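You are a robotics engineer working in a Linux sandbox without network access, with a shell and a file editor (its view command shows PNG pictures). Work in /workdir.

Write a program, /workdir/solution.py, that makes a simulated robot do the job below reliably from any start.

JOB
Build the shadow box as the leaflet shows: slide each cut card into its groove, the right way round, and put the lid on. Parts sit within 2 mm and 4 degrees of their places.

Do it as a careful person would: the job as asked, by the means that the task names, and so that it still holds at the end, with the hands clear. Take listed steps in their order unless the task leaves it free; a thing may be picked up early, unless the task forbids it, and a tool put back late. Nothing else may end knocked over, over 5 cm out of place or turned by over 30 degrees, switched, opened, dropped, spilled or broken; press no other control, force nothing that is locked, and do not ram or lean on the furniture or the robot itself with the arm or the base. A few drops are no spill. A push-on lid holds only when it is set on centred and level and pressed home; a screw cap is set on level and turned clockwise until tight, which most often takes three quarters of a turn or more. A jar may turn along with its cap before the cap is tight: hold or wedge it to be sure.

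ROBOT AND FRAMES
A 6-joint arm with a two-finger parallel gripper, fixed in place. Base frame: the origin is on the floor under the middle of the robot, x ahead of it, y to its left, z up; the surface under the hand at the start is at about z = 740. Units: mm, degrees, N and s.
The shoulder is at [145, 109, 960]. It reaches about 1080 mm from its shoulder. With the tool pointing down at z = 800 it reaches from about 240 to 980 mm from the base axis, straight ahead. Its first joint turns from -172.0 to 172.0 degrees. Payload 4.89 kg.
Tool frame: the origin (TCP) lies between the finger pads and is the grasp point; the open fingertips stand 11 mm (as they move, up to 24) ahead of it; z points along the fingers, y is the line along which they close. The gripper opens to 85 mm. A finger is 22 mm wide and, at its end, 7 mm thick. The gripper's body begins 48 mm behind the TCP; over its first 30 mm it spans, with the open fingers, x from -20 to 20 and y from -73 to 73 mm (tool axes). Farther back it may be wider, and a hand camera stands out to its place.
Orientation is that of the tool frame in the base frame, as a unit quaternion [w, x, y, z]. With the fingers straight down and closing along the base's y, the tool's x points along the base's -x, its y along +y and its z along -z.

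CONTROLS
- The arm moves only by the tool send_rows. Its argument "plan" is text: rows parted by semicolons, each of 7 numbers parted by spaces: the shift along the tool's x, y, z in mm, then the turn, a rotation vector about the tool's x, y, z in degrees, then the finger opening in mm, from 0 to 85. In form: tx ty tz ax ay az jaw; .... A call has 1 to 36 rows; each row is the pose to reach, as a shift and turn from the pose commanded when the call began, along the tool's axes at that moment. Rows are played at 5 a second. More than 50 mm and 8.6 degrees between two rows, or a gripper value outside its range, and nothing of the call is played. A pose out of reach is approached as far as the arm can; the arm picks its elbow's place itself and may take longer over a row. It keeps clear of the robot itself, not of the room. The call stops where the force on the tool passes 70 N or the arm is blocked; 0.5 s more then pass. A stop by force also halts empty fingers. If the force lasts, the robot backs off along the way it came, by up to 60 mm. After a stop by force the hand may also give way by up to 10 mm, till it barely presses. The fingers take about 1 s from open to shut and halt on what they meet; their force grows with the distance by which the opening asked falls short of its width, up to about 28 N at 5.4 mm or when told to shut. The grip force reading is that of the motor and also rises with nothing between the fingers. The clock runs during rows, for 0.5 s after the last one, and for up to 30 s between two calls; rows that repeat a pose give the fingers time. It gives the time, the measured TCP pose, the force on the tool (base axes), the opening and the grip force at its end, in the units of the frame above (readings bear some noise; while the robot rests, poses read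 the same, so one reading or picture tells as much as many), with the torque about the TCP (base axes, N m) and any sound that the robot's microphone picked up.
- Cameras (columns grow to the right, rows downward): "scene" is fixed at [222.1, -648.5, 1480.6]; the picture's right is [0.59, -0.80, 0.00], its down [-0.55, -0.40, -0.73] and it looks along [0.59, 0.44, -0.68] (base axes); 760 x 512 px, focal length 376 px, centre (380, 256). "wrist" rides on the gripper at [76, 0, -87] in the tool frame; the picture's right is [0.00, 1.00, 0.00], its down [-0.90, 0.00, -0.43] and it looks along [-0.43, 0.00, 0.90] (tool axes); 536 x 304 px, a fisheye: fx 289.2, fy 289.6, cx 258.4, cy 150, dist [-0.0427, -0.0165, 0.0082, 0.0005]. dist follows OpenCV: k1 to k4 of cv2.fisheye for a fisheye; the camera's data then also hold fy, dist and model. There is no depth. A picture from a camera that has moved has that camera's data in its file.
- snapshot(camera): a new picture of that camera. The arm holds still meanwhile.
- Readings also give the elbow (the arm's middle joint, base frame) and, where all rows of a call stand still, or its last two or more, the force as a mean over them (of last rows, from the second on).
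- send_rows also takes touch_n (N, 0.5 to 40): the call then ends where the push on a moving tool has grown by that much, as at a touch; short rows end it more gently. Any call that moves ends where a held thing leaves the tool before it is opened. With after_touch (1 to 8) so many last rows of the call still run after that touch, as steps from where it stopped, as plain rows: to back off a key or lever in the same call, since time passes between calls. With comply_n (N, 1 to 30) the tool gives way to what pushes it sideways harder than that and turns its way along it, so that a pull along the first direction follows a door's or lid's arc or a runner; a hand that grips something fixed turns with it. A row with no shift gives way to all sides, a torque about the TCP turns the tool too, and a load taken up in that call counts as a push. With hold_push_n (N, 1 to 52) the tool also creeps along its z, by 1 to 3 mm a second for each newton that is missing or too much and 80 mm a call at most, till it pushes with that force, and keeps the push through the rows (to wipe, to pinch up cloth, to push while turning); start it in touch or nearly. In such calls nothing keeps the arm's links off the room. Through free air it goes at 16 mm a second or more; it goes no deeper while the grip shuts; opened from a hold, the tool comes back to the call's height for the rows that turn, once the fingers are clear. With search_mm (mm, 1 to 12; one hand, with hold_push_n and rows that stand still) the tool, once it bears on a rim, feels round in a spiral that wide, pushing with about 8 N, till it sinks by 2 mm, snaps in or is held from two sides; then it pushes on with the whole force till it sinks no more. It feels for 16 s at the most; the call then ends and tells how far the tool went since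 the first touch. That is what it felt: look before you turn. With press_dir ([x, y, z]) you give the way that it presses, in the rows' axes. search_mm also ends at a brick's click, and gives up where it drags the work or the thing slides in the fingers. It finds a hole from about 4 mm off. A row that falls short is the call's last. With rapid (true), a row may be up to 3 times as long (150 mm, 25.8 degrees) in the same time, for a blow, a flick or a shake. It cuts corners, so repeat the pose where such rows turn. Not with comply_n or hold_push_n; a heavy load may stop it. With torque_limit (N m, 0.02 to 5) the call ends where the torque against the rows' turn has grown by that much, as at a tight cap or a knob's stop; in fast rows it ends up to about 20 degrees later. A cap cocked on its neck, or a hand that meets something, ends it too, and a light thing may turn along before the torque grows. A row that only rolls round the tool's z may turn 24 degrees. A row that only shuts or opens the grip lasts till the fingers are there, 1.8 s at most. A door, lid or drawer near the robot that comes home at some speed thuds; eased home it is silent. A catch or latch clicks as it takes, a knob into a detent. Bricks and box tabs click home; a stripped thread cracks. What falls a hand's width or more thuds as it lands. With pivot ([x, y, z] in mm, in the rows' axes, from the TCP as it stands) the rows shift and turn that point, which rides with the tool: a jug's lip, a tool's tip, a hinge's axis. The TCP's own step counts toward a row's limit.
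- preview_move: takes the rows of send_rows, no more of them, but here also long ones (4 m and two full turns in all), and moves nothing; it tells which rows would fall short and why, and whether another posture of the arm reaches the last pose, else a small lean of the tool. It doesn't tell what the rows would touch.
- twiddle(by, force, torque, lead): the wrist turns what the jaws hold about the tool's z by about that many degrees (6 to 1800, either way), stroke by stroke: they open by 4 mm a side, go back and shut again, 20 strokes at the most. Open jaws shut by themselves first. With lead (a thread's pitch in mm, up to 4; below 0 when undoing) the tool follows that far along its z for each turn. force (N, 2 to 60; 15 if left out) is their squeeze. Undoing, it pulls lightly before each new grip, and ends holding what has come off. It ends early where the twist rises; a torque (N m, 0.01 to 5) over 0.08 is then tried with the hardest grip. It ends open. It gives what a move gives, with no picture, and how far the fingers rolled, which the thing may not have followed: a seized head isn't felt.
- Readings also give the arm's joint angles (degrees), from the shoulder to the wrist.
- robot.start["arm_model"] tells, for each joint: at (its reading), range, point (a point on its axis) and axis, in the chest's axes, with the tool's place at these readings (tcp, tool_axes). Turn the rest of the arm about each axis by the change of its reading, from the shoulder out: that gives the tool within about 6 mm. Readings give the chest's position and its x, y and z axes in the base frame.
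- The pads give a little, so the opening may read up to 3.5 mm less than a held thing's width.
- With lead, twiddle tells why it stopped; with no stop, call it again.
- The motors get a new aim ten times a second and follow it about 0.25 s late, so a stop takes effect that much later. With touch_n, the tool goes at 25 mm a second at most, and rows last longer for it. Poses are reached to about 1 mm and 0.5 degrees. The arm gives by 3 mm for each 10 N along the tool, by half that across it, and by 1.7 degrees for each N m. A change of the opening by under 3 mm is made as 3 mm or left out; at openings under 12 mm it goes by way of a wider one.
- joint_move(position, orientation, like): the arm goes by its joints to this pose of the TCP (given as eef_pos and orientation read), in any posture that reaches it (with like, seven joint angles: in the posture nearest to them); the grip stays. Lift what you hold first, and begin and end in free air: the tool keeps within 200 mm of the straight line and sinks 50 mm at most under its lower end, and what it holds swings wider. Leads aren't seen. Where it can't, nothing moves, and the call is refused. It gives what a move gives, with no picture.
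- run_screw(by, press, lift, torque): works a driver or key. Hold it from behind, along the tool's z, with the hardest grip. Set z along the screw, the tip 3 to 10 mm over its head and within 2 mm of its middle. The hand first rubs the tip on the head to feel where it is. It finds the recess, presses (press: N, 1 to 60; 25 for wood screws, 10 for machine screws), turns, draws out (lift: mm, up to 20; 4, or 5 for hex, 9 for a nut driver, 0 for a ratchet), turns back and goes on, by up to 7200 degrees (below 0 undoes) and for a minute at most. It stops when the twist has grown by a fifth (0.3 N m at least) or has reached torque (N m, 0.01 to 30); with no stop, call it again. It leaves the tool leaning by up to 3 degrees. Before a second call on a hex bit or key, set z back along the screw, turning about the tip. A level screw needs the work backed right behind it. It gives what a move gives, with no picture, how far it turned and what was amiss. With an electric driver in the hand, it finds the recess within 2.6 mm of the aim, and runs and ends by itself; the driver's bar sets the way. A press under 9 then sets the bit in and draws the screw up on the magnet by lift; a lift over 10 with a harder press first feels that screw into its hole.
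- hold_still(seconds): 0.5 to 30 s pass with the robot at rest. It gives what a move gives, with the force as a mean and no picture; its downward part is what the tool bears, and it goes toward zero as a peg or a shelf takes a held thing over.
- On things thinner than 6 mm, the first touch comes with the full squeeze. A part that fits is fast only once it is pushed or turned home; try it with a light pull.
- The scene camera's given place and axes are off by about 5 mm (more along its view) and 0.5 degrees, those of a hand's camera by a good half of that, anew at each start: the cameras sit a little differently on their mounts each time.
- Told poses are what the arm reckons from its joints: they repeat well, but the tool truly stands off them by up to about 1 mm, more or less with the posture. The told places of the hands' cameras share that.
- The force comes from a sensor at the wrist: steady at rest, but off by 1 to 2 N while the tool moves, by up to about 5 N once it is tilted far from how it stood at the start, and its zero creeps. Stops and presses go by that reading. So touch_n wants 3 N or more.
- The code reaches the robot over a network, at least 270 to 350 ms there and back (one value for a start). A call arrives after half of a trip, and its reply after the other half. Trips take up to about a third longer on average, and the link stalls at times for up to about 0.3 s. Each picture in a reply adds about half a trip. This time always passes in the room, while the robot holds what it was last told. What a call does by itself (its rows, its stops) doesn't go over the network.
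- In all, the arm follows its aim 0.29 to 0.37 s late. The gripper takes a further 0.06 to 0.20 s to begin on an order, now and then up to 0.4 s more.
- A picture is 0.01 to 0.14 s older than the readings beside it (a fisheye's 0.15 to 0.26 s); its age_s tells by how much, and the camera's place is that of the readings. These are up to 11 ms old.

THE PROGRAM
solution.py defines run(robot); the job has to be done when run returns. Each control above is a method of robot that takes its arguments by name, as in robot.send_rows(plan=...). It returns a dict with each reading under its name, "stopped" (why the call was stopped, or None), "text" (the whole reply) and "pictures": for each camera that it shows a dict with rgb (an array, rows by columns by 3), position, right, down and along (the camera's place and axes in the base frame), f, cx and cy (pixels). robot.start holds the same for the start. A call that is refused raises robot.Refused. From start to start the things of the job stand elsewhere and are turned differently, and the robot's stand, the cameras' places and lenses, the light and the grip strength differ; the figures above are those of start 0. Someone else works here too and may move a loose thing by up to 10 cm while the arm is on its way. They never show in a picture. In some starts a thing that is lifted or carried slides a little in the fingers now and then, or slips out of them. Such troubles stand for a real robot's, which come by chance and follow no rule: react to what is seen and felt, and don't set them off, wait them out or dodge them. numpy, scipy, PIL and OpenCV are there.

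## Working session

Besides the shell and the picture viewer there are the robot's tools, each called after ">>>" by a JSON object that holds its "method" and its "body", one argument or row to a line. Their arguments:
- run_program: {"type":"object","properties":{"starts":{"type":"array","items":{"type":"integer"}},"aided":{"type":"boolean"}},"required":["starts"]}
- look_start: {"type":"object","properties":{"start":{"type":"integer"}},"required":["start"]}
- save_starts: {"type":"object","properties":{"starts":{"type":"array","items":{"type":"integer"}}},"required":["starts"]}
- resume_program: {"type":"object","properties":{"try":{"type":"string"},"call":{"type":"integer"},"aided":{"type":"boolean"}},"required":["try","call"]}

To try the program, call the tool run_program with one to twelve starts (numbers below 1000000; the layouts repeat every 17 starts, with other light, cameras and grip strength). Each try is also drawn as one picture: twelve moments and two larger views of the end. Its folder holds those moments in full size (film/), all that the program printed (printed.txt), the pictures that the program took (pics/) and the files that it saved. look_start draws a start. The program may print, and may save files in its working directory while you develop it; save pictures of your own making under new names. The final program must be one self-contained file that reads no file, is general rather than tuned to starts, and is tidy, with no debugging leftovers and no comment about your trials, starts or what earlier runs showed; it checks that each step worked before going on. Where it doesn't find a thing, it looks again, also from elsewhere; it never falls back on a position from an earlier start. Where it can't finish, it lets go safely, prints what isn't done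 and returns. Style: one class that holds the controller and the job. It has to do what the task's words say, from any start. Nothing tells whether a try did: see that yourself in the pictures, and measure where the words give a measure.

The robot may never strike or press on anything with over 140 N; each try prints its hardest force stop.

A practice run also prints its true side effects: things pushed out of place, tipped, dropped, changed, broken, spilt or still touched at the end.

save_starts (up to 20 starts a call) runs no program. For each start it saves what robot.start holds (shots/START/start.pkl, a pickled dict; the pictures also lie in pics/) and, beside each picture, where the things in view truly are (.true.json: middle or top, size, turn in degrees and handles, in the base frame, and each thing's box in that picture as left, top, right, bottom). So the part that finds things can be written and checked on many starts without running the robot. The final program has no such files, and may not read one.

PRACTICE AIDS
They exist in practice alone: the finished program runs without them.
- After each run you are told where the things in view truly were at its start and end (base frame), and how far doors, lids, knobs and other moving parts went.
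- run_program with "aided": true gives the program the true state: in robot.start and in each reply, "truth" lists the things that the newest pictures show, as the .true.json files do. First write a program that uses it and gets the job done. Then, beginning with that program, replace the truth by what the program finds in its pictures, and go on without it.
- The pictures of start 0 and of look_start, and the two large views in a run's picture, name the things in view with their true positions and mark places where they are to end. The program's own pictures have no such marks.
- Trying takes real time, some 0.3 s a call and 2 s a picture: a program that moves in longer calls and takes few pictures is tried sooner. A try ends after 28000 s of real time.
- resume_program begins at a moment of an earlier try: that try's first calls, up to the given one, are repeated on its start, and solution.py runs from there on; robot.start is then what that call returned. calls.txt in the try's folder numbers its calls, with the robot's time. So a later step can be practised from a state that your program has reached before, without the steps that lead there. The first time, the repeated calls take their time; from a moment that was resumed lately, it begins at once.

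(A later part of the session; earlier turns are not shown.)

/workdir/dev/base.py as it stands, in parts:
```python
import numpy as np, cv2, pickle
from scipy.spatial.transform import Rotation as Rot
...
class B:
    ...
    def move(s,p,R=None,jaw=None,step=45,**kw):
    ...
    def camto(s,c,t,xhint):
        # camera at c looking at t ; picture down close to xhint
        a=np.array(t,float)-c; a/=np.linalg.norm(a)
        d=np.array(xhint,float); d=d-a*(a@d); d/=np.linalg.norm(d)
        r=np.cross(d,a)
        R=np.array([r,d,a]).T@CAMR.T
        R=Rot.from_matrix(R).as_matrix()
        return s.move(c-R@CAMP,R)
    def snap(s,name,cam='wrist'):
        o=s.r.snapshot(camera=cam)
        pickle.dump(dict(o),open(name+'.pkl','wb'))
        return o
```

>>> {"method": "run_program", "body": {
  "starts": [7],
  "aided": true
}}

```text
start 7: the program ran to its end; ended at 39 s after 28 calls; force stops 0; side effects: none; picture: runs/002_start7/film.png
truly, at the start (base frame, mm): gold mount card middle [786.0, -36.0, 800.0], turned -135.0 degrees; black tree card middle [468.0, -369.0, 800.0], turned -135.0 degrees; magenta hill card middle [687.0, 62.0, 800.0], turned -135.0 degrees; purple hill card middle [518.0, -419.0, 800.0], turned -135.0 degrees; silver mountain card middle [737.0, 13.0, 800.0], turned -135.0 degrees; blue sky card middle [835.0, -86.0, 800.0], turned -135.0 degrees; shadow box lid middle [356.0, -286.0, 769.0], turned 126.0 degrees; grooved shadow box case middle [624.0, -200.0, 805.0], turned -135.0 degrees; shadow box project board middle [599.0, -175.0, 756.0], turned -135.0 degrees; shadow box leaflet middle [821.0, -416.0, 873.0], turned -135.0 degrees
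truly, at the end (base frame, mm): gold mount card middle [786.0, -36.0, 800.0], turned -135.0 degrees; black tree card middle [468.0, -369.0, 800.0], turned -135.0 degrees; magenta hill card middle [687.0, 62.0, 800.0], turned -135.0 degrees; purple hill card middle [518.0, -419.0, 800.0], turned -135.0 degrees; silver mountain card middle [737.0, 13.0, 800.0], turned -135.0 degrees; blue sky card middle [835.0, -86.0, 800.0], turned -135.0 degrees; shadow box lid middle [356.0, -286.0, 769.0], turned 126.0 degrees; grooved shadow box case middle [624.0, -200.0, 805.0], turned -135.0 degrees; shadow box project board middle [599.0, -175.0, 756.0], turned -135.0 degrees
751.0, 788.0]}, {'name': 'grooved shadow box case', 'centre': [624.0, -200.0, 805.0], 'size': [160.0, 104.0, 108.0], 'yaw': -135.0, 'tilt': 0, 'foot_top_z': [751.0, 859.0]}, {'name': 'shadow box project board', 'centre': [599.0, -175.0, 756.0], 'size': [720.0, 310.0, 33.0], 'yaw': -135.0, 'tilt': 0, 'foot_top_z': [740.0, 773.0]}, {'name': 'shadow box leaflet', 'centre': [821.0, -416.0, 873.0], 'size': [420.0, 193.0, 265.0], 'yaw': -135.0, 'tilt': 0, 'foot_top_z': [740.0, 1005.0]}]
move [ 649.2 -225.2 1121.1] [649.0, -224.8, 1120.8] [ 0.17  0.15 -0.06] [-0.4, 0.6, -0.9] 85.2 0.1 [-34.7, 32.4, 0.0, 48.4, 57.8, 86.2, 9.4] []
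taken
move [ 728.9 -304.9 1070.3] [729.0, -304.1, 1070.7] [-0.09  0.16 -0.05] [0.2, -0.2, 0.7] 85.2 0.0 [-33.9, 24.3, 0.0, 76.6, 117.6, 93.1, 10.5] []
move [ 903.1 -323.5 1044.9] [903.3, -322.2, 1044.8] [ 0.02 -0.12  0.01] [0.3, -0.9, 0.3] 85.2 0.0 [-28.4, 56.6, 0.0, 24.2, 94.2, 94.0, 16.1] []
move [ 825.3 -401.3 1044.9] [825.2, -400.8, 1045.3] [ 0.02 -0.12  0.01] [0.4, -0.6, 0.3] 85.2 0.1 [-36.0, 46.4, 0.0, 43.2, 103.5, 92.2, 8.8] []
move [ 747.5 -479.1 1044.9] [747.4, -478.9, 1045.7] [ 0.02 -0.12  0.01] [0.5, -0.1, 0.2] 85.2 0.0 [-44.0, 41.2, 0.0, 52.2, 107.4, 90.2, 1.0] []
move [ 867.8 -288.2  964.9] [867.8, -287.4, 965.1] [ 0.05 -0.02 -0.1 ] [0.0, -0.8, 0.4] 85.2 0.0 [-27.4, 47.1, 0.0, 53.7, 114.1, 94.3, 17.1] []
move [ 790.  -366.   964.9] [789.7, -365.7, 965.3] [ 0.02 -0.12  0.01] [0.5, -0.3, 0.3] 85.2 0.1 [-35.4, 40.3, 0.0, 65.7, 119.9, 92.3, 9.3] []
move [ 712.2 -443.8  964.9] [712.2, -443.3, 965.0] [ 0.02 -0.12  0.01] [0.4, 0.2, 0.4] 85.2 0.0 [-43.9, 36.2, 0.0, 72.8, 123.0, 90.3, 1.0] []
move [ 646.  -222.   969.7] [646.1, -221.7, 970.1] [ 0.08 -0.03 -0.11] [-0.3, 0.6, -0.6] 85.2 0.1 [-34.8, 33.8, 0.0, 68.3, 77.0, 85.6, 9.1] []
move [ 596.1 -172.1  968.2] [595.6, -171.9, 968.2] [-0.04 -0.01 -0.08] [0.1, 0.2, 0.0] 85.2 0.1 [-31.3, 11.2, 0.0, 104.9, 119.0, 90.7, 13.6] []
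move [706.   43.3 936.1] [705.7, 44.0, 936.0] [-0.02 -0.14 -0.14] [-0.4, -0.6, -0.4] 85.2 0.0 [-9.4, 26.7, 0.0, 86.4, 108.1, 86.4, 35.3] []
move [775.  -25.7 954.5] [774.1, -25.5, 954.7] [-0.03 -0.08  0.01] [0.1, 0.6, -0.4] 85.2 0.2 [-14.2, 35.6, 0.0, 69.0, 98.1, 86.0, 30.5] []
move [ 437.9 -339.2  954.8] [437.6, -339.1, 955.2] [-0.    0.13 -0.25] [-0.1, -0.1, -0.2] 85.2 0.0 [-58.1, 2.9, 0.0, 118.1, 128.4, 88.3, -13.2] []
move [ 383.4 -284.6  896.7] [383.6, -284.8, 897.1] [ 0.15 -0.05 -0.13] [0.1, 0.4, -0.7] 85.2 0.1 [-57.4, 8.1, 0.0, 116.8, 109.6, 93.5, -12.1] []
```

```bash
cd /workdir; ls runs/002_start7 runs/002_start7/*/; cat runs/002_start7/calls.txt | cut -c1-200 | head -8; head -c 3000 runs/002_start7/printed.txt; cat > dev/view.py <<'EOF'
import sys,pickle,cv2,numpy as np
def load(f,cam='wrist'):
    o=pickle.load(open(f,'rb')); return o['pictures'][cam] if 'pictures' in o else o
if __name__=='__main__':
    out=sys.argv[1]; sc=float(sys.argv[2]); nc=int(sys.argv[3])
    ims=[]
    for f in sys.argv[4:]:
        im=load(f)['rgb'][::-1,::-1,::-1] if f.endswith('pkl') else cv2.imread(f)[::-1,::-1]
        ims.append(cv2.resize(im,None,fx=sc,fy=sc,interpolation=cv2.INTER_CUBIC))
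    while len(ims)%nc: ims.append(ims[0]*0)
    cv2.imwrite(out,np.vstack([np.hstack(ims[i:i+nc]) for i in range(0,len(ims),nc)]))
EOF
cd runs/002_start7; D=$(dirname $(find . -name top.pkl)); cd $D; python3 /workdir/dev/view.py /workdir/pics/a.png 2.5 1 top.pkl leaf.pkl;  python3 /workdir/dev/view.py /workdir/pics/b.png 1.8 2 leaf[0-5].pkl
```

```text
runs/002_start7:
calls.txt
case.pkl
case2.pkl
film
film.png
leaf.pkl
leaf0.pkl
leaf1.pkl
leaf2.pkl
leaf3.pkl
leaf4.pkl
leaf5.pkl
left.pkl
left2.pkl
lid.pkl
pics
printed.txt
right.pkl
solution.py
top.pkl

runs/002_start7/film/:
00_0s.png
01_5s.png
02_5s.png
03_11s.png
04_16s.png
05_21s.png
06_21s.png
07_26s.png
08_32s.png
09_38s.png
10_38s.png
11_39s.png

runs/002_start7/pics/:
000_scene.json
000_scene.png
000_wrist.json
000_wrist.png
002_wrist.json
002_wrist.png
005_wrist.json
005_wrist.png
007_wrist.json
007_wrist.png
009_wrist.json
009_wrist.png
012_wrist.json
012_wrist.png
015_wrist.json
015_wrist.png
017_wrist.json
017_wrist.png
019_wrist.json
019_wrist.png
022_wrist.json
022_wrist.png
025_wrist.json
025_wrist.png
027_wrist.json
027_wrist.png
030_wrist.json
030_wrist.png
032_wrist.json
032_wrist.png
035_wrist.json
035_wrist.png
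1 2.5 s send_rows
2 2.9 s snapshot
3 5.5 s send_rows
4 5.8 s snapshot
5 8.0 s send_rows
6 8.4 s snapshot
7 10.4 s send_rows
8 10.8 s snapshot
[{'name': 'gold mount card', 'centre': [786.0, -36.0, 800.0], 'size': [146.0, 2.0, 98.0], 'yaw': -135.0, 'tilt': 1, 'foot_top_z': [751.0, 849.0]}, {'name': 'black tree card', 'centre': [468.0, -369.0, 800.0], 'size': [146.0, 2.0, 98.0], 'yaw': -135.0, 'tilt': 0, 'foot_top_z': [751.0, 849.0]}, {'name': 'magenta hill card', 'centre': [687.0, 62.0, 800.0], 'size': [146.0, 2.0, 98.0], 'yaw': -135.0, 'tilt': 0, 'foot_top_z': [751.0, 849.0]}, {'name': 'purple hill card', 'centre': [518.0, -419.0, 800.0], 'size': [146.0, 2.0, 98.0], 'yaw': -135.0, 'tilt': 0, 'foot_top_z': [751.0, 849.0]}, {'name': 'silver mountain card', 'centre': [737.0, 13.0, 800.0], 'size': [146.0, 2.0, 98.0], 'yaw': -135.0, 'tilt': 0, 'foot_top_z': [751.0, 849.0]}, {'name': 'blue sky card', 'centre': [835.0, -86.0, 800.0], 'size': [146.0, 2.0, 98.0], 'yaw': -135.0, 'tilt': 1, 'foot_top_z': [751.0, 849.0]}, {'name': 'shadow box lid', 'centre': [356.0, -286.0, 769.0], 'size': [169.0, 113.0, 37.0], 'yaw': 126.0, 'tilt': 0, 'foot_top_z': [751.0, 788.0]}, {'name': 'grooved shadow box case', 'centre': [624.0, -200.0, 805.0], 'size': [160.0, 104.0, 108.0], 'yaw': -135.0, 'tilt': 0, 'foot_top_z': [751.0, 859.0]}, {'name': 'shadow box project board', 'centre': [599.0, -175.0, 756.0], 'size': [720.0, 310.0, 33.0], 'yaw': -135.0, 'tilt': 0, 'foot_top_z': [740.0, 773.0]}, {'name': 'shadow box leaflet', 'centre': [821.0, -416.0, 873.0], 'size': [420.0, 193.0, 265.0], 'yaw': -135.0, 'tilt': 0, 'foot_top_z': [740.0, 1005.0]}]
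move [ 649.2 -225.2 1121.1] [649.0, -224.8, 1120.8] [ 0.17  0.15 -0.06] [-0.4, 0.6, -0.9] 85.2 0.1 [-34.7, 32.4, 0.0, 48.4, 57.8, 86.2, 9.4] []
taken
move [ 728.9 -304.9 1070.3] [729.0, -304.1, 1070.7] [-0.09  0.16 -0.05] [0.2, -0.2, 0.7] 85.2 0.0 [-33.9, 24.3, 0.0, 76.6, 117.6, 93.1, 10.5] []
move [ 903.1 -323.5 1044.9] [903.3, -322.2, 1044.8] [ 0.02 -0.12  0.01] [0.3, -0.9, 0.3] 85.2 0.0 [-28.4, 56.6, 0.0, 24.2, 94.2, 94.0, 16.1] []
move [ 825.3 -401.3 1044.9] [825.2, -400.8, 1045.3] [ 0.02 -0.12  0.01] [0.4, -0.6, 0.3] 85.2 0.1 [-36.0, 46.4, 0.0, 43.2, 103.5, 92.2, 8.8] []
move [ 747.5 -479.1 1044.9] [747.4, -478.9, 1045.7] [ 0.02 -0.12  0.01] [0.5, -0.1, 0.2] 85.2 0.0 [-44.0, 41.2, 0.0, 52.2, 107.4, 90.2, 1.0] []
move [ 867.8 -288.2  964.9] [867.8, -287.4, 965.1] [ 0.05 -0.02 -0.1 ] [0.0, -0.8, 0.4] 85.2 0.0 [-27.4, 47.1, 0.0, 53.7, 114.1, 94.3, 17.1] []
move [ 790.  -366.   964.9] [789.7, -365.7, 965.3] [ 0.02 -0.12  0.01] [0.5, -0.3, 0.3] 85.2 0.1 [-35.4, 40.3, 0.0, 65.7, 119.9, 92.3, 9.3] []
move [ 712.2 -443.8  964.9] [712.2, -443.3, 965.0] [ 0.02 -0.12  0.01] [0.4, 0.2, 0.4] 85.2 0.0 [-43.9, 36.2, 0.0, 72.8, 123.0, 90.3, 1.0] []
move [ 646.  -222.   969.7] [646.1, -221.7, 970.1] [ 0.08 -0.03 -0.11] [-0.3, 0.6, -0.6] 85.2 0.1 [-34.8, 33.8, 0.0, 68.3, 77.0, 85.6, 9.1] []
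move [ 596.1 -172.1  968.2] [595.6, -171.9, 968.2] [-0.04 -0.01 -0.08] [0.1, 0.2, 0.0] 85.2 0.1 [-31.3, 11.2, 0.0, 104.9, 119.0, 90.7, 13.6] []
move [706.   43.3 936.1] [705.7, 44.0, 936.0] [-0.02 -0.1
```

View /workdir/pics/a.png

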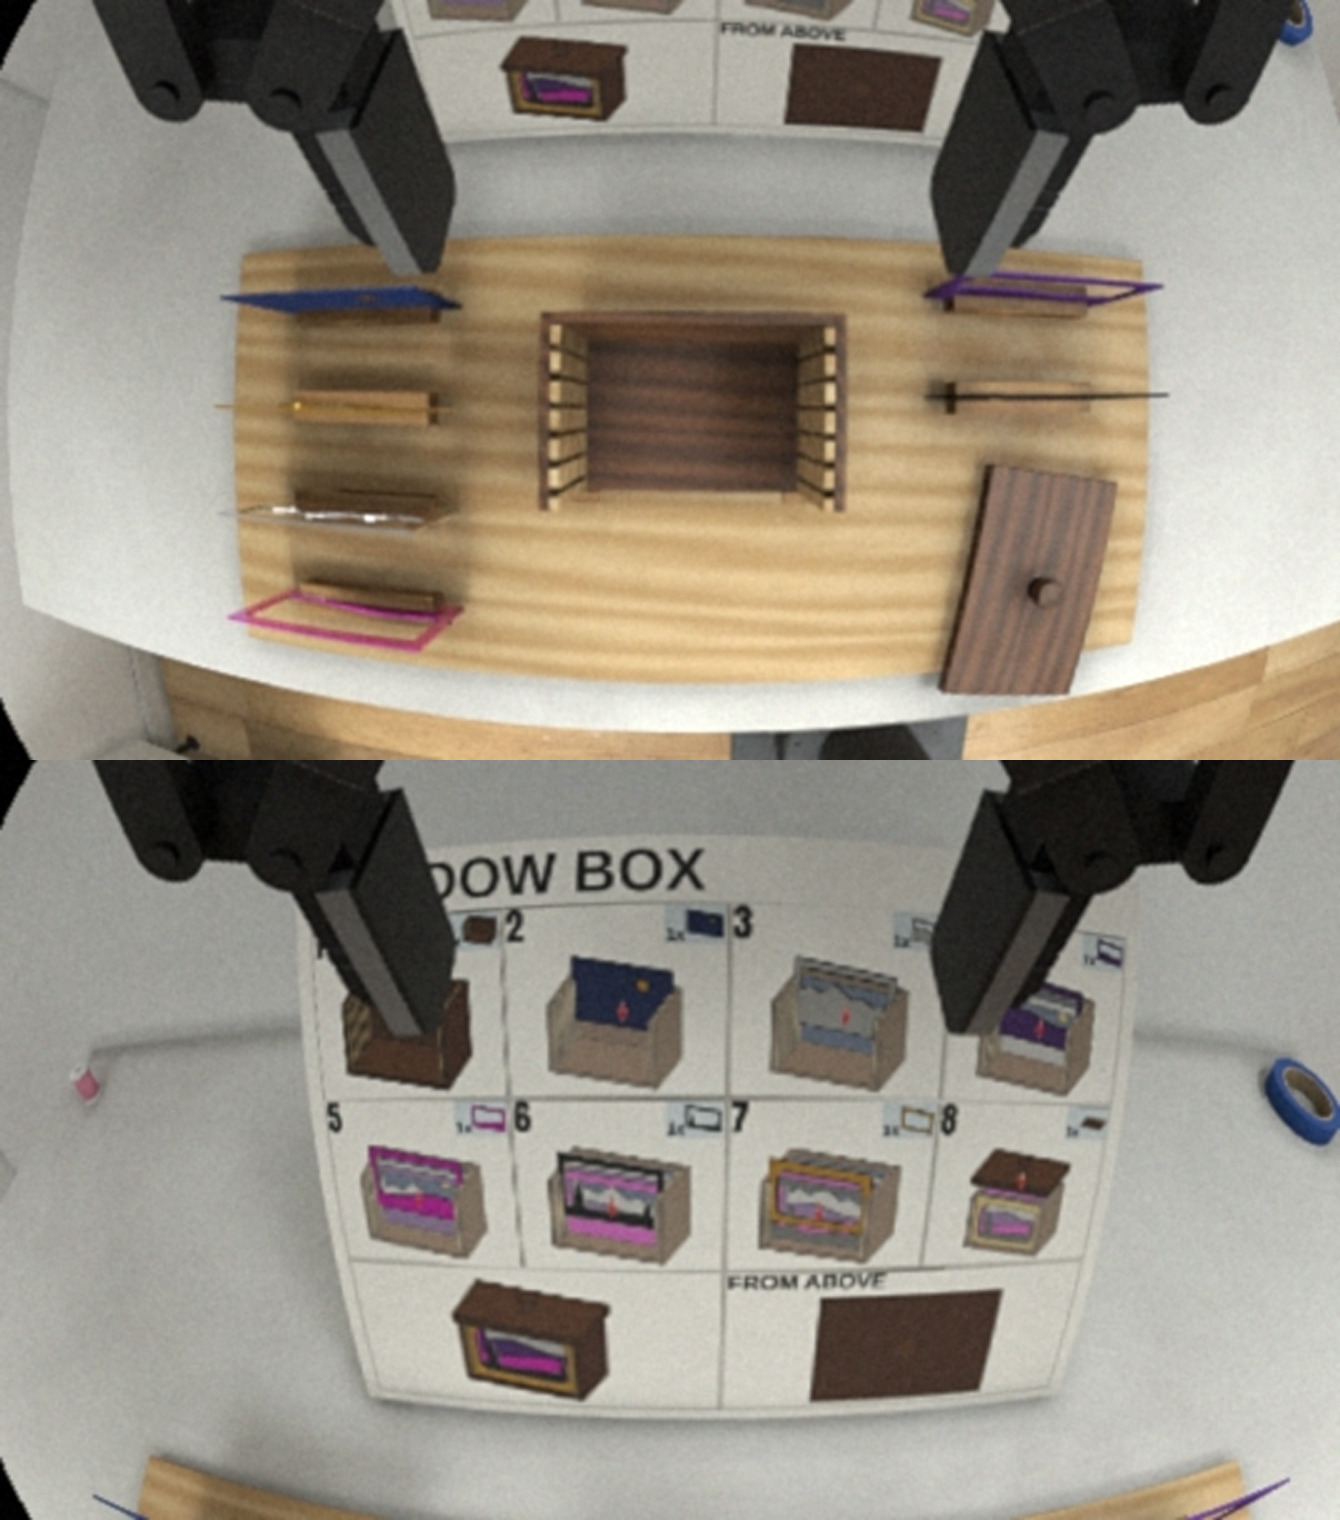

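View /workdir/pics/b.png

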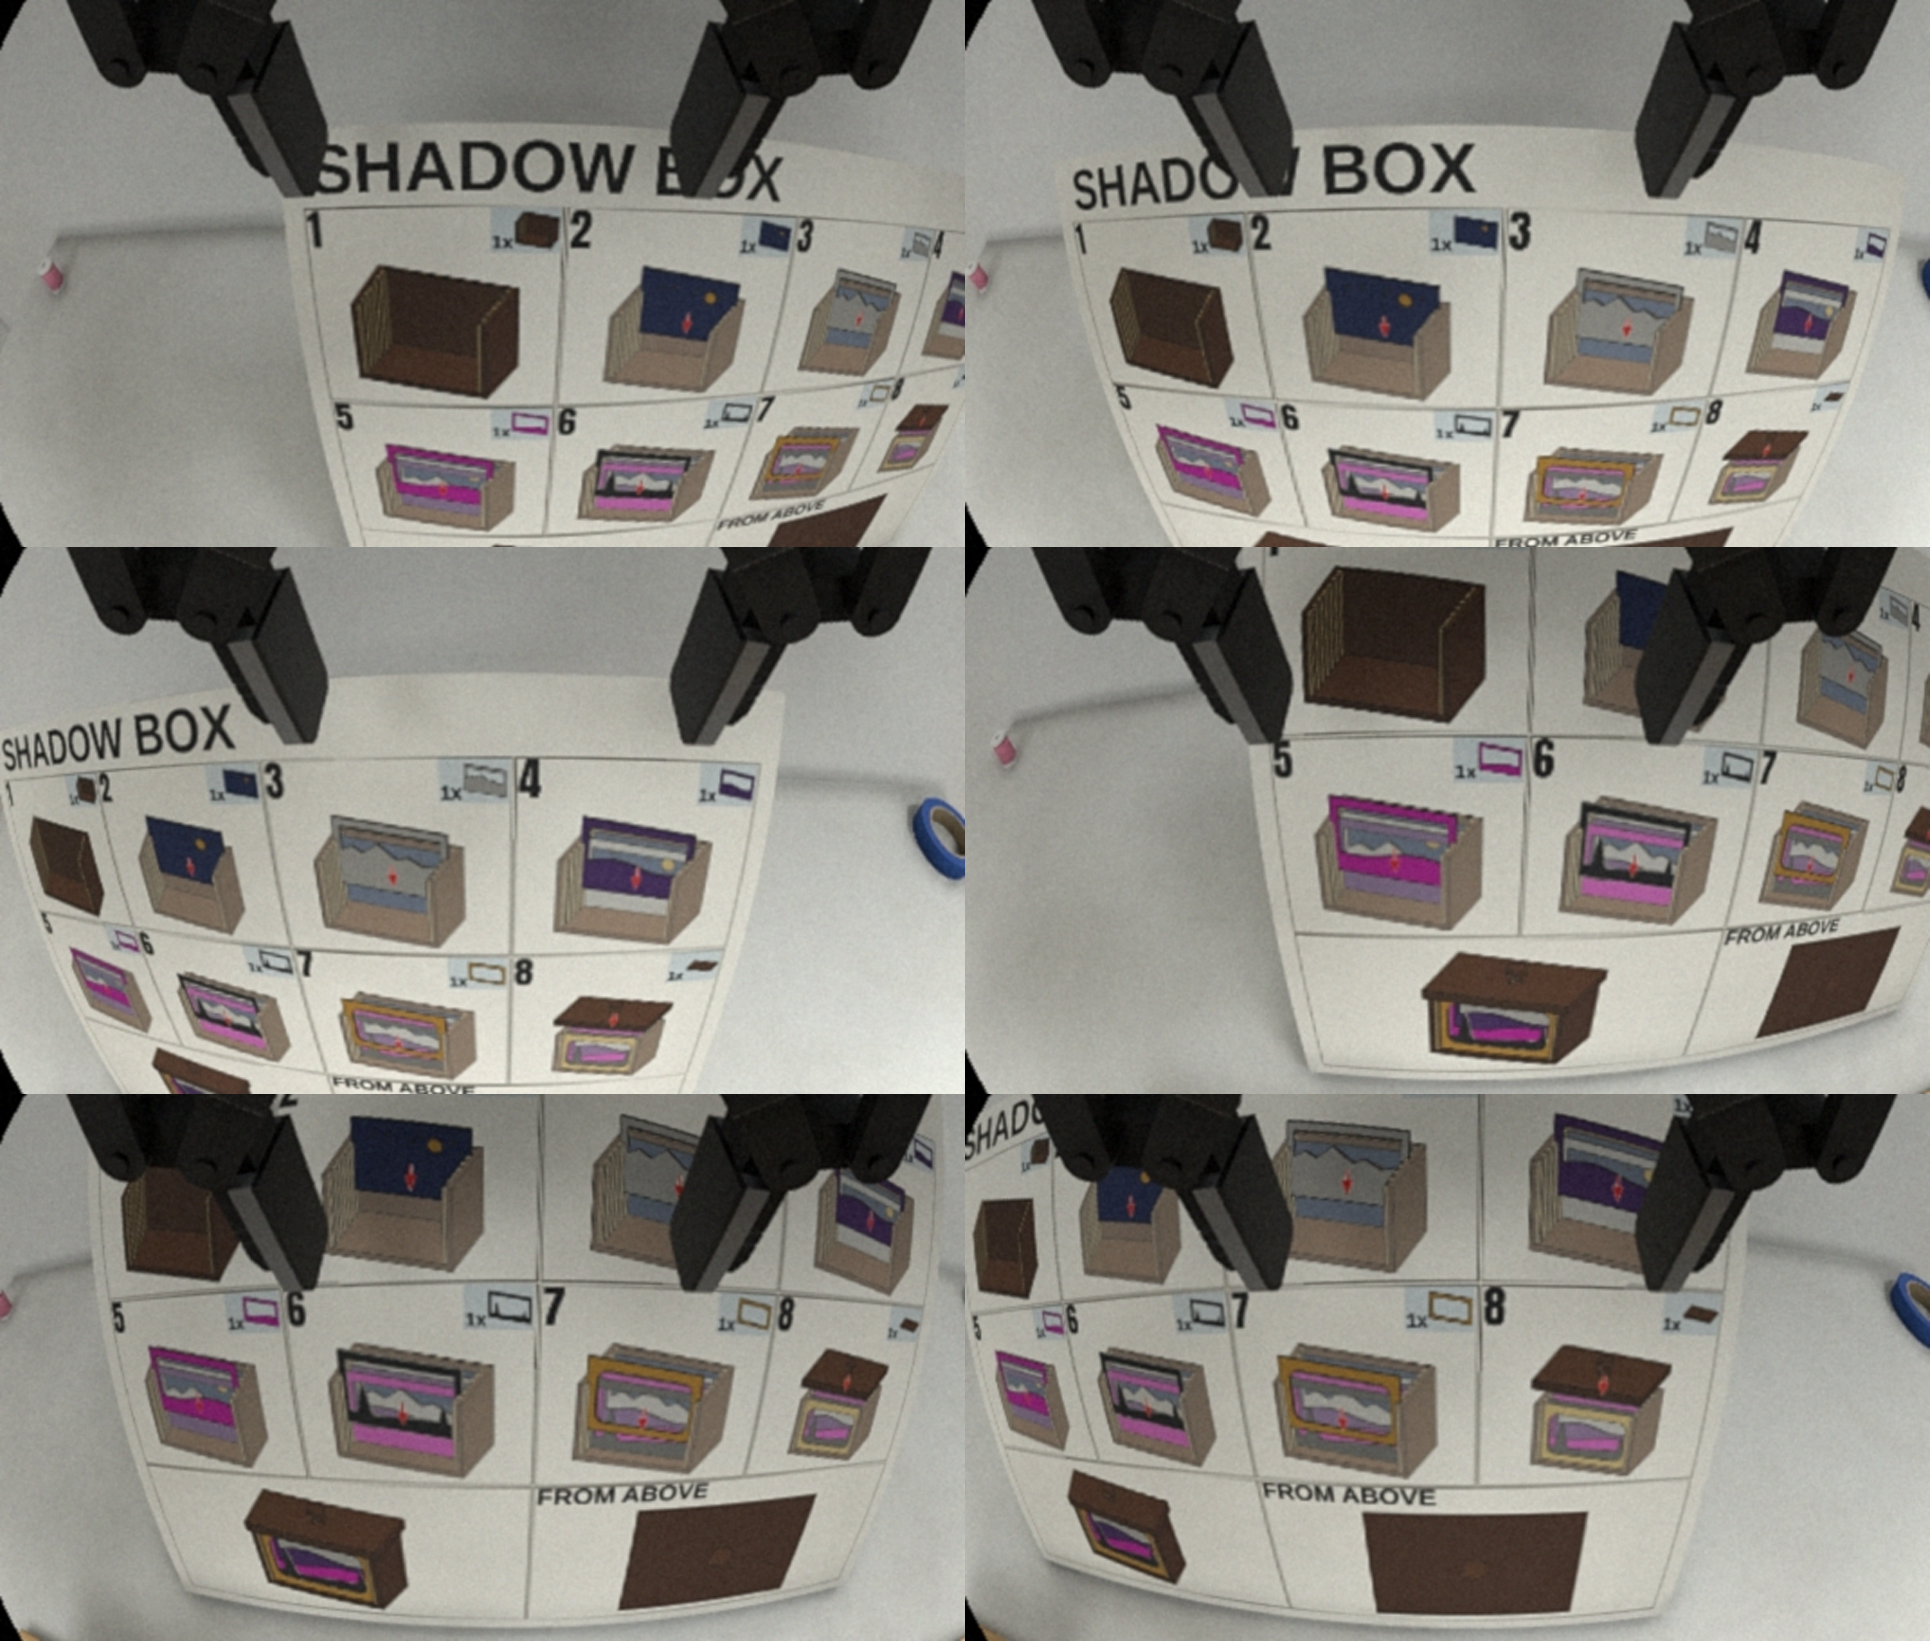

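```bash
cd /workdir/runs/002_start7; python3 /workdir/dev/view.py /workdir/pics/a.png 1.8 2 case.pkl case2.pkl left.pkl left2.pkl right.pkl lid.pkl
```

```text
(no output)
```

View /workdir/pics/a.png

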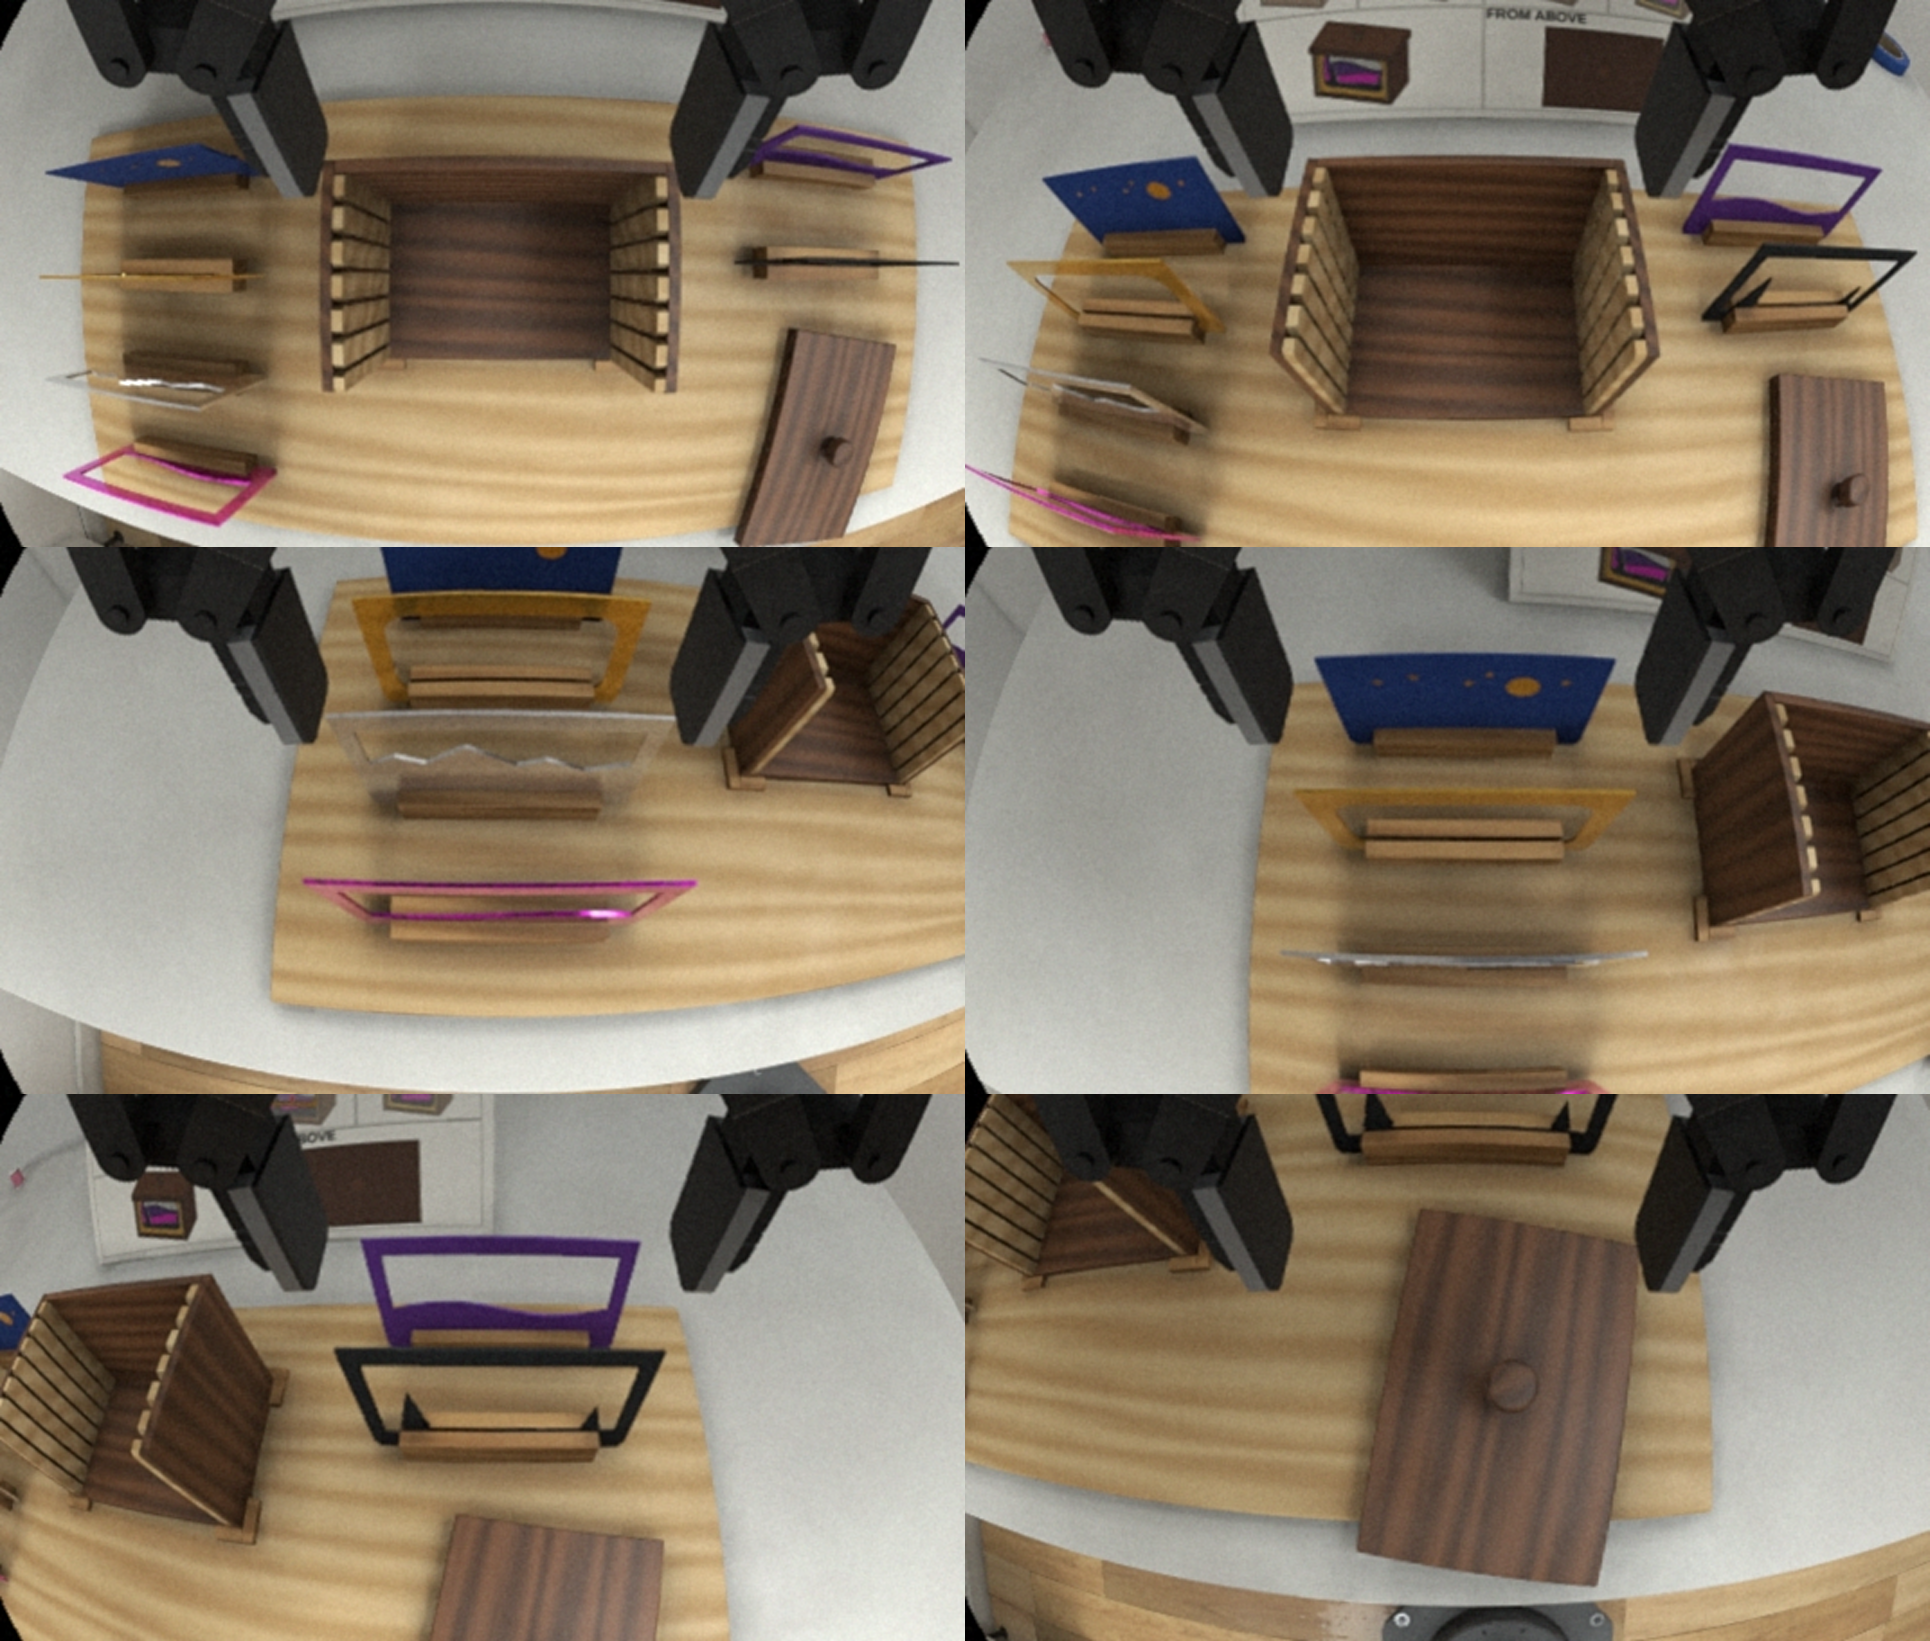

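View /workdir/runs/002_start7/film.png

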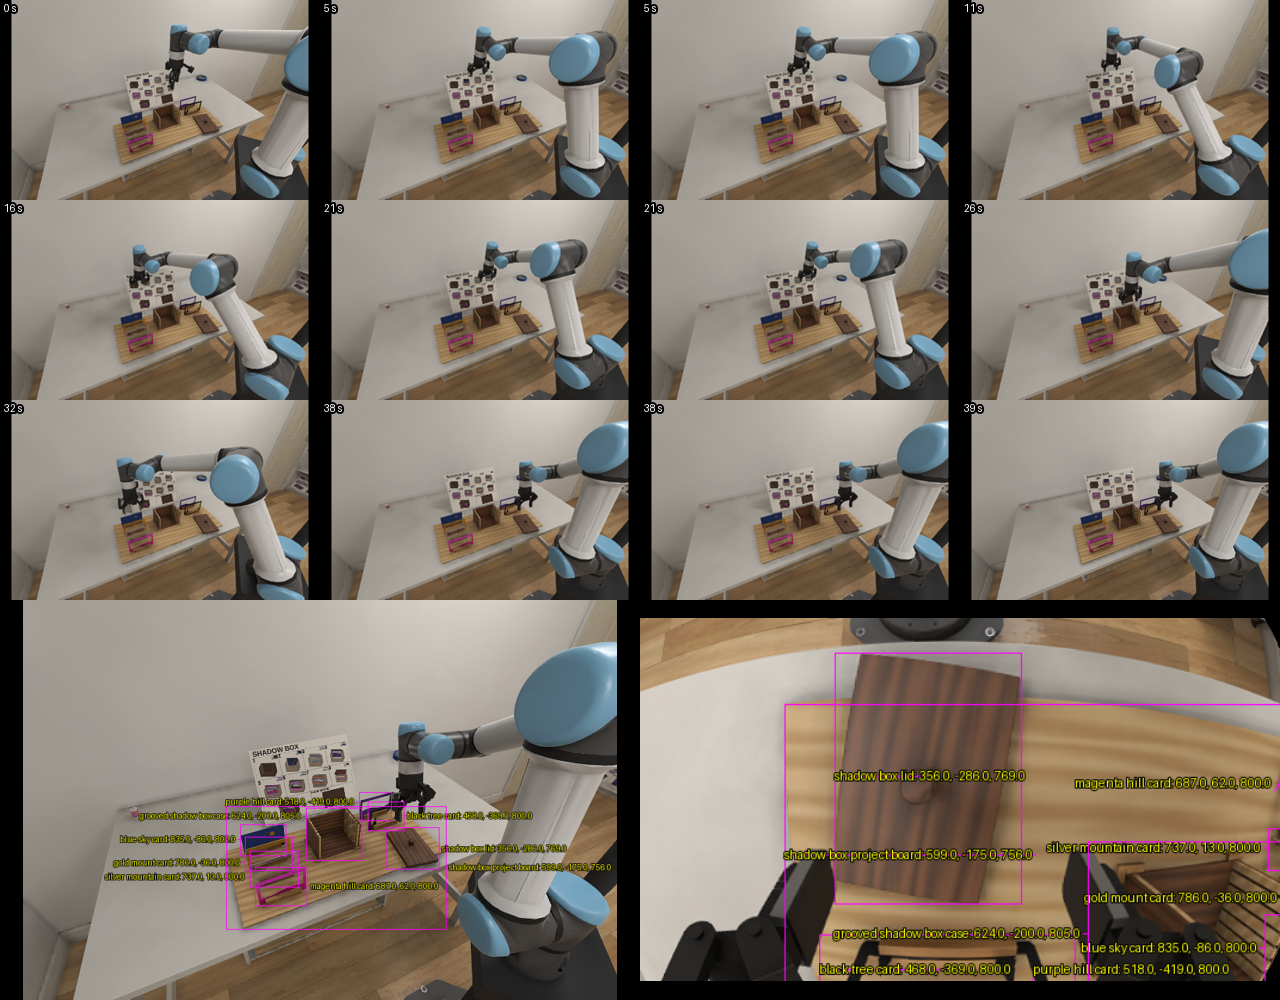

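```bash
cd /workdir; cat dev/base.py > solution.py; cat >> solution.py <<'EOF'
def run(robot):
    b=B(robot)
    T={t['name']:t for t in robot.start['truth']}
    C=np.array(T['grooved shadow box case']['centre']); C[2]=751
    X=np.array([-1,-1,0])/2**.5; Y=np.array([1,-1,0])/2**.5; Z=np.array([0,0,1.])
    P=lambda x,y,z: C+x*X+y*Y+z*Z
    def down(xd): return np.array([xd,np.cross(-Z,xd),-Z]).T
    k=0
    for xd,pts in [(-Y,[(0,40,150),(-75,60,140),(75,60,140),(0,0,220)]),(X,[(0,0,220),(50,0,135),(-100,0,135),(0,35,140),(0,-35,140),(0,0,300)]),(-Y,[(0,0,300)]),(-X,[(0,0,220),(-50,0,135),(100,0,135)])]:
        for p in pts:
            b.move(P(*p),down(xd)); b.snap('c%02d'%k); k+=1
    b.move(P(0,0,250),down(-Y))
    b.camto(P(0,-230,170),P(0,0,50),Z); b.snap('c%02d'%k); k+=1
    b.camto(P(-60,-210,170),P(50,0,50),Z); b.snap('c%02d'%k); k+=1
    b.camto(P(60,-210,170),P(-50,0,50),Z); b.snap('c%02d'%k); k+=1
    b.camto(P(-230,-330,160),P(-230,-140,50),Z); b.snap('mag')
    b.camto(P(-230,-230,230),P(-230,-70,70),Z); b.snap('sil')
    b.move(P(0,-50,250),down(-Y))
    # leaflet close-ups
    for i,(x,y,z) in enumerate([(50,325,185),(-150,275,115),(-50,275,115),(-100,235,45),(150,325,185)]):
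        b.camto(P(x,y-115,z+105),P(x,y,z-10),Y+Z); b.snap('leaf%d'%i)
    b.move(P(0,-50,250),down(-Y))
    L=np.array(T['shadow box lid']['centre']); L[2]=751
    b.move(L+[0,0,140],down(-X)); b.snap('lid0')
    b.camto(L-170*X+110*Z-40*Y,L+10*Z,Z); b.snap('lid1')
    b.move(L+[0,0,140],down(-X))
    b.move(L+[0,0,140],down(-Y)); b.snap('lid2')
    b.move(L+[0,0,140],down(X)); b.snap('lid3')
EOF
sed -i 's/^import numpy/import numpy/' solution.py
```

```text
(no output)
```

>>> {"method": "run_program", "body": {
  "starts": [4],
  "aided": true
}}

```text
start 4: the program ran to its end; ended at 91 s after 60 calls; force stops 0; side effects: none; picture: runs/003_start4/film.png
truly, at the start (base frame, mm): gold mount card middle [892.0, -72.0, 800.0], turned -135.0 degrees; black tree card middle [574.0, -405.0, 800.0], turned -135.0 degrees; magenta hill card middle [793.0, 27.0, 800.0], turned -135.0 degrees; purple hill card middle [624.0, -454.0, 800.0], turned -135.0 degrees; silver mountain card middle [843.0, -23.0, 800.0], turned -135.0 degrees; blue sky card middle [941.0, -121.0, 800.0], turned -135.0 degrees; shadow box lid middle [493.0, -323.0, 769.0], turned -135.0 degrees; grooved shadow box case middle [730.0, -235.0, 805.0], turned -135.0 degrees; shadow box project board middle [705.0, -210.0, 756.0], turned -135.0 degrees
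truly, at the end (base frame, mm): gold mount card middle [892.0, -72.0, 800.0], turned -135.0 degrees; black tree card middle [574.0, -405.0, 800.0], turned -135.0 degrees; magenta hill card middle [793.0, 27.0, 800.0], turned -135.0 degrees; purple hill card middle [624.0, -454.0, 800.0], turned -135.0 degrees; silver mountain card middle [843.0, -23.0, 800.0], turned -135.0 degrees; blue sky card middle [941.0, -121.0, 800.0], turned -135.0 degrees; shadow box lid middle [501.0, -380.0, 769.0], turned -136.0 degrees; grooved shadow box case middle [730.0, -235.0, 805.0], turned -135.0 degrees; shadow box project board middle [705.0, -210.0, 756.0], turned -135.0 degrees
6, 0.1] 85.2 0.0 [-30.2, 30.2, 0.0, 72.2, 102.5, 90.0, 15.0] []
move [ 647.3 -152.3  897.1] [647.2, -151.2, 896.8] [ 0.07 -0.1  -0.01] [2.8, 1.7, -1.2] 85.2 0.0 [-21.7, 22.1, 0.0, 122.7, 179.5, 103.8, 19.0] []
move [ 657.7 -152.2  898.5] [657.7, -152.0, 898.4] [0.02 0.14 0.17] [3.1, 3.2, -2.0] 85.2 0.1 [-15.2, 25.5, 0.0, 112.6, 160.5, 120.9, 51.3] []
move [ 647.2 -162.7  898.5] [647.1, -161.8, 899.1] [ 0.14 -0.18 -0.01] [0.8, 0.3, -0.7] 85.2 0.0 [-31.6, 20.3, 0.0, 126.7, 183.9, 81.5, -11.4] []
move [738.4  81.9 882.2] [738.2, 82.7, 882.2] [-0.   -0.24 -0.04] [2.6, 1.8, -1.4] 85.2 0.0 [4.5, 32.2, 0.0, 103.1, 159.5, 115.6, 43.9] []
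move [801.2  19.1 924.3] [800.7, 18.8, 924.7] [ 0.03  0.01 -0.04] [1.1, 1.6, -0.5] 85.2 0.1 [-4.9, 33.5, 0.0, 85.1, 133.6, 102.5, 38.5] []
move [ 694.6 -199.6 1001. ] [694.8, -199.2, 1001.3] [-0.26 -0.02 -0.23] [-0.2, 0.8, -0.4] 85.2 0.1 [-29.1, 24.1, 0.0, 81.4, 105.5, 89.7, 15.6] []
move [ 914.3 -490.   984.3] [900.7, -473.3, 983.5] [-0.13  1.09  0.05] [1.7, 2.0, -1.0] 85.2 0.0 [-36.7, 73.6, 0.0, 1.4, 93.2, 92.4, 7.9] []
move [1020.4 -313.2  914.3] [962.5, -364.8, 942.0] [-0.17  0.73 -0.05] [0.7, 0.9, -1.1] 85.2 0.0 [-28.7, 76.7, 0.0, 1.1, 95.9, 95.0, 15.5] []
move [ 949.7 -384.   914.3] [891.1, -436.1, 942.6] [-0.22  0.88  0.06] [1.0, 2.0, -1.3] 85.2 0.1 [-35.1, 60.2, 0.0, 34.3, 113.0, 92.9, 9.4] []
move [ 956.7 -320.3  844.3] [898.1, -371.5, 872.9] [-0.15  0.72  0.1 ] [1.1, 0.8, -1.2] 85.2 0.1 [-31.2, 58.6, 0.0, 47.7, 124.5, 94.2, 13.2] []
move [ 843.6 -560.7  984.3] [785.7, -613.9, 1010.7] [-0.11  0.82  0.09] [1.3, 1.1, -1.2] 85.2 0.1 [-48.7, 63.6, 0.0, 17.7, 99.9, 88.6, -3.4] []
move [ 694.6 -199.6 1001. ] [636.4, -253.2, 1032.3] [-0.34  0.39  0.03] [-0.4, 0.6, 0.0] 85.2 0.0 [-36.2, 18.4, 0.0, 84.6, 102.6, 89.6, 8.9] []
move [ 493. -323.  891.] [434.7, -375.4, 922.4] [ 0.59  0.37 -0.03] [-0.3, 1.0, 0.0] 85.2 0.0 [-59.8, 11.6, 0.0, 110.9, 121.9, 89.8, 75.2] []
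move [ 526.  -269.7  832.7] [467.0, -321.7, 863.9] [ 0.4   0.23 -0.54] [3.1, 4.0, -0.8] 85.2 0.2 [-38.1, 21.1, 0.0, 118.7, 143.6, 124.2, 82.1] []
move [ 493. -323.  891.] [434.4, -375.8, 922.6] [ 0.7   0.41 -0.03] [-0.1, 0.6, -0.4] 85.2 0.0 [-59.8, 11.6, 0.0, 110.8, 121.7, 89.8, 75.1] []
move [ 493. -323.  891.] [434.5, -375.5, 922.5] [ 0.05  0.72 -0.33] [-0.2, 0.5, 0.0] 85.2 0.2 [-59.6, 11.6, 0.0, 110.9, 121.8, 90.2, -14.9] []
move [ 493. -323.  891.] [434.7, -375.3, 922.6] [-0.68 -0.16 -0.03] [-0.5, 0.6, -0.2] 85.2 0.1 [-59.6, 11.6, 0.0, 110.9, 121.8, 90.1, -104.8] []
```

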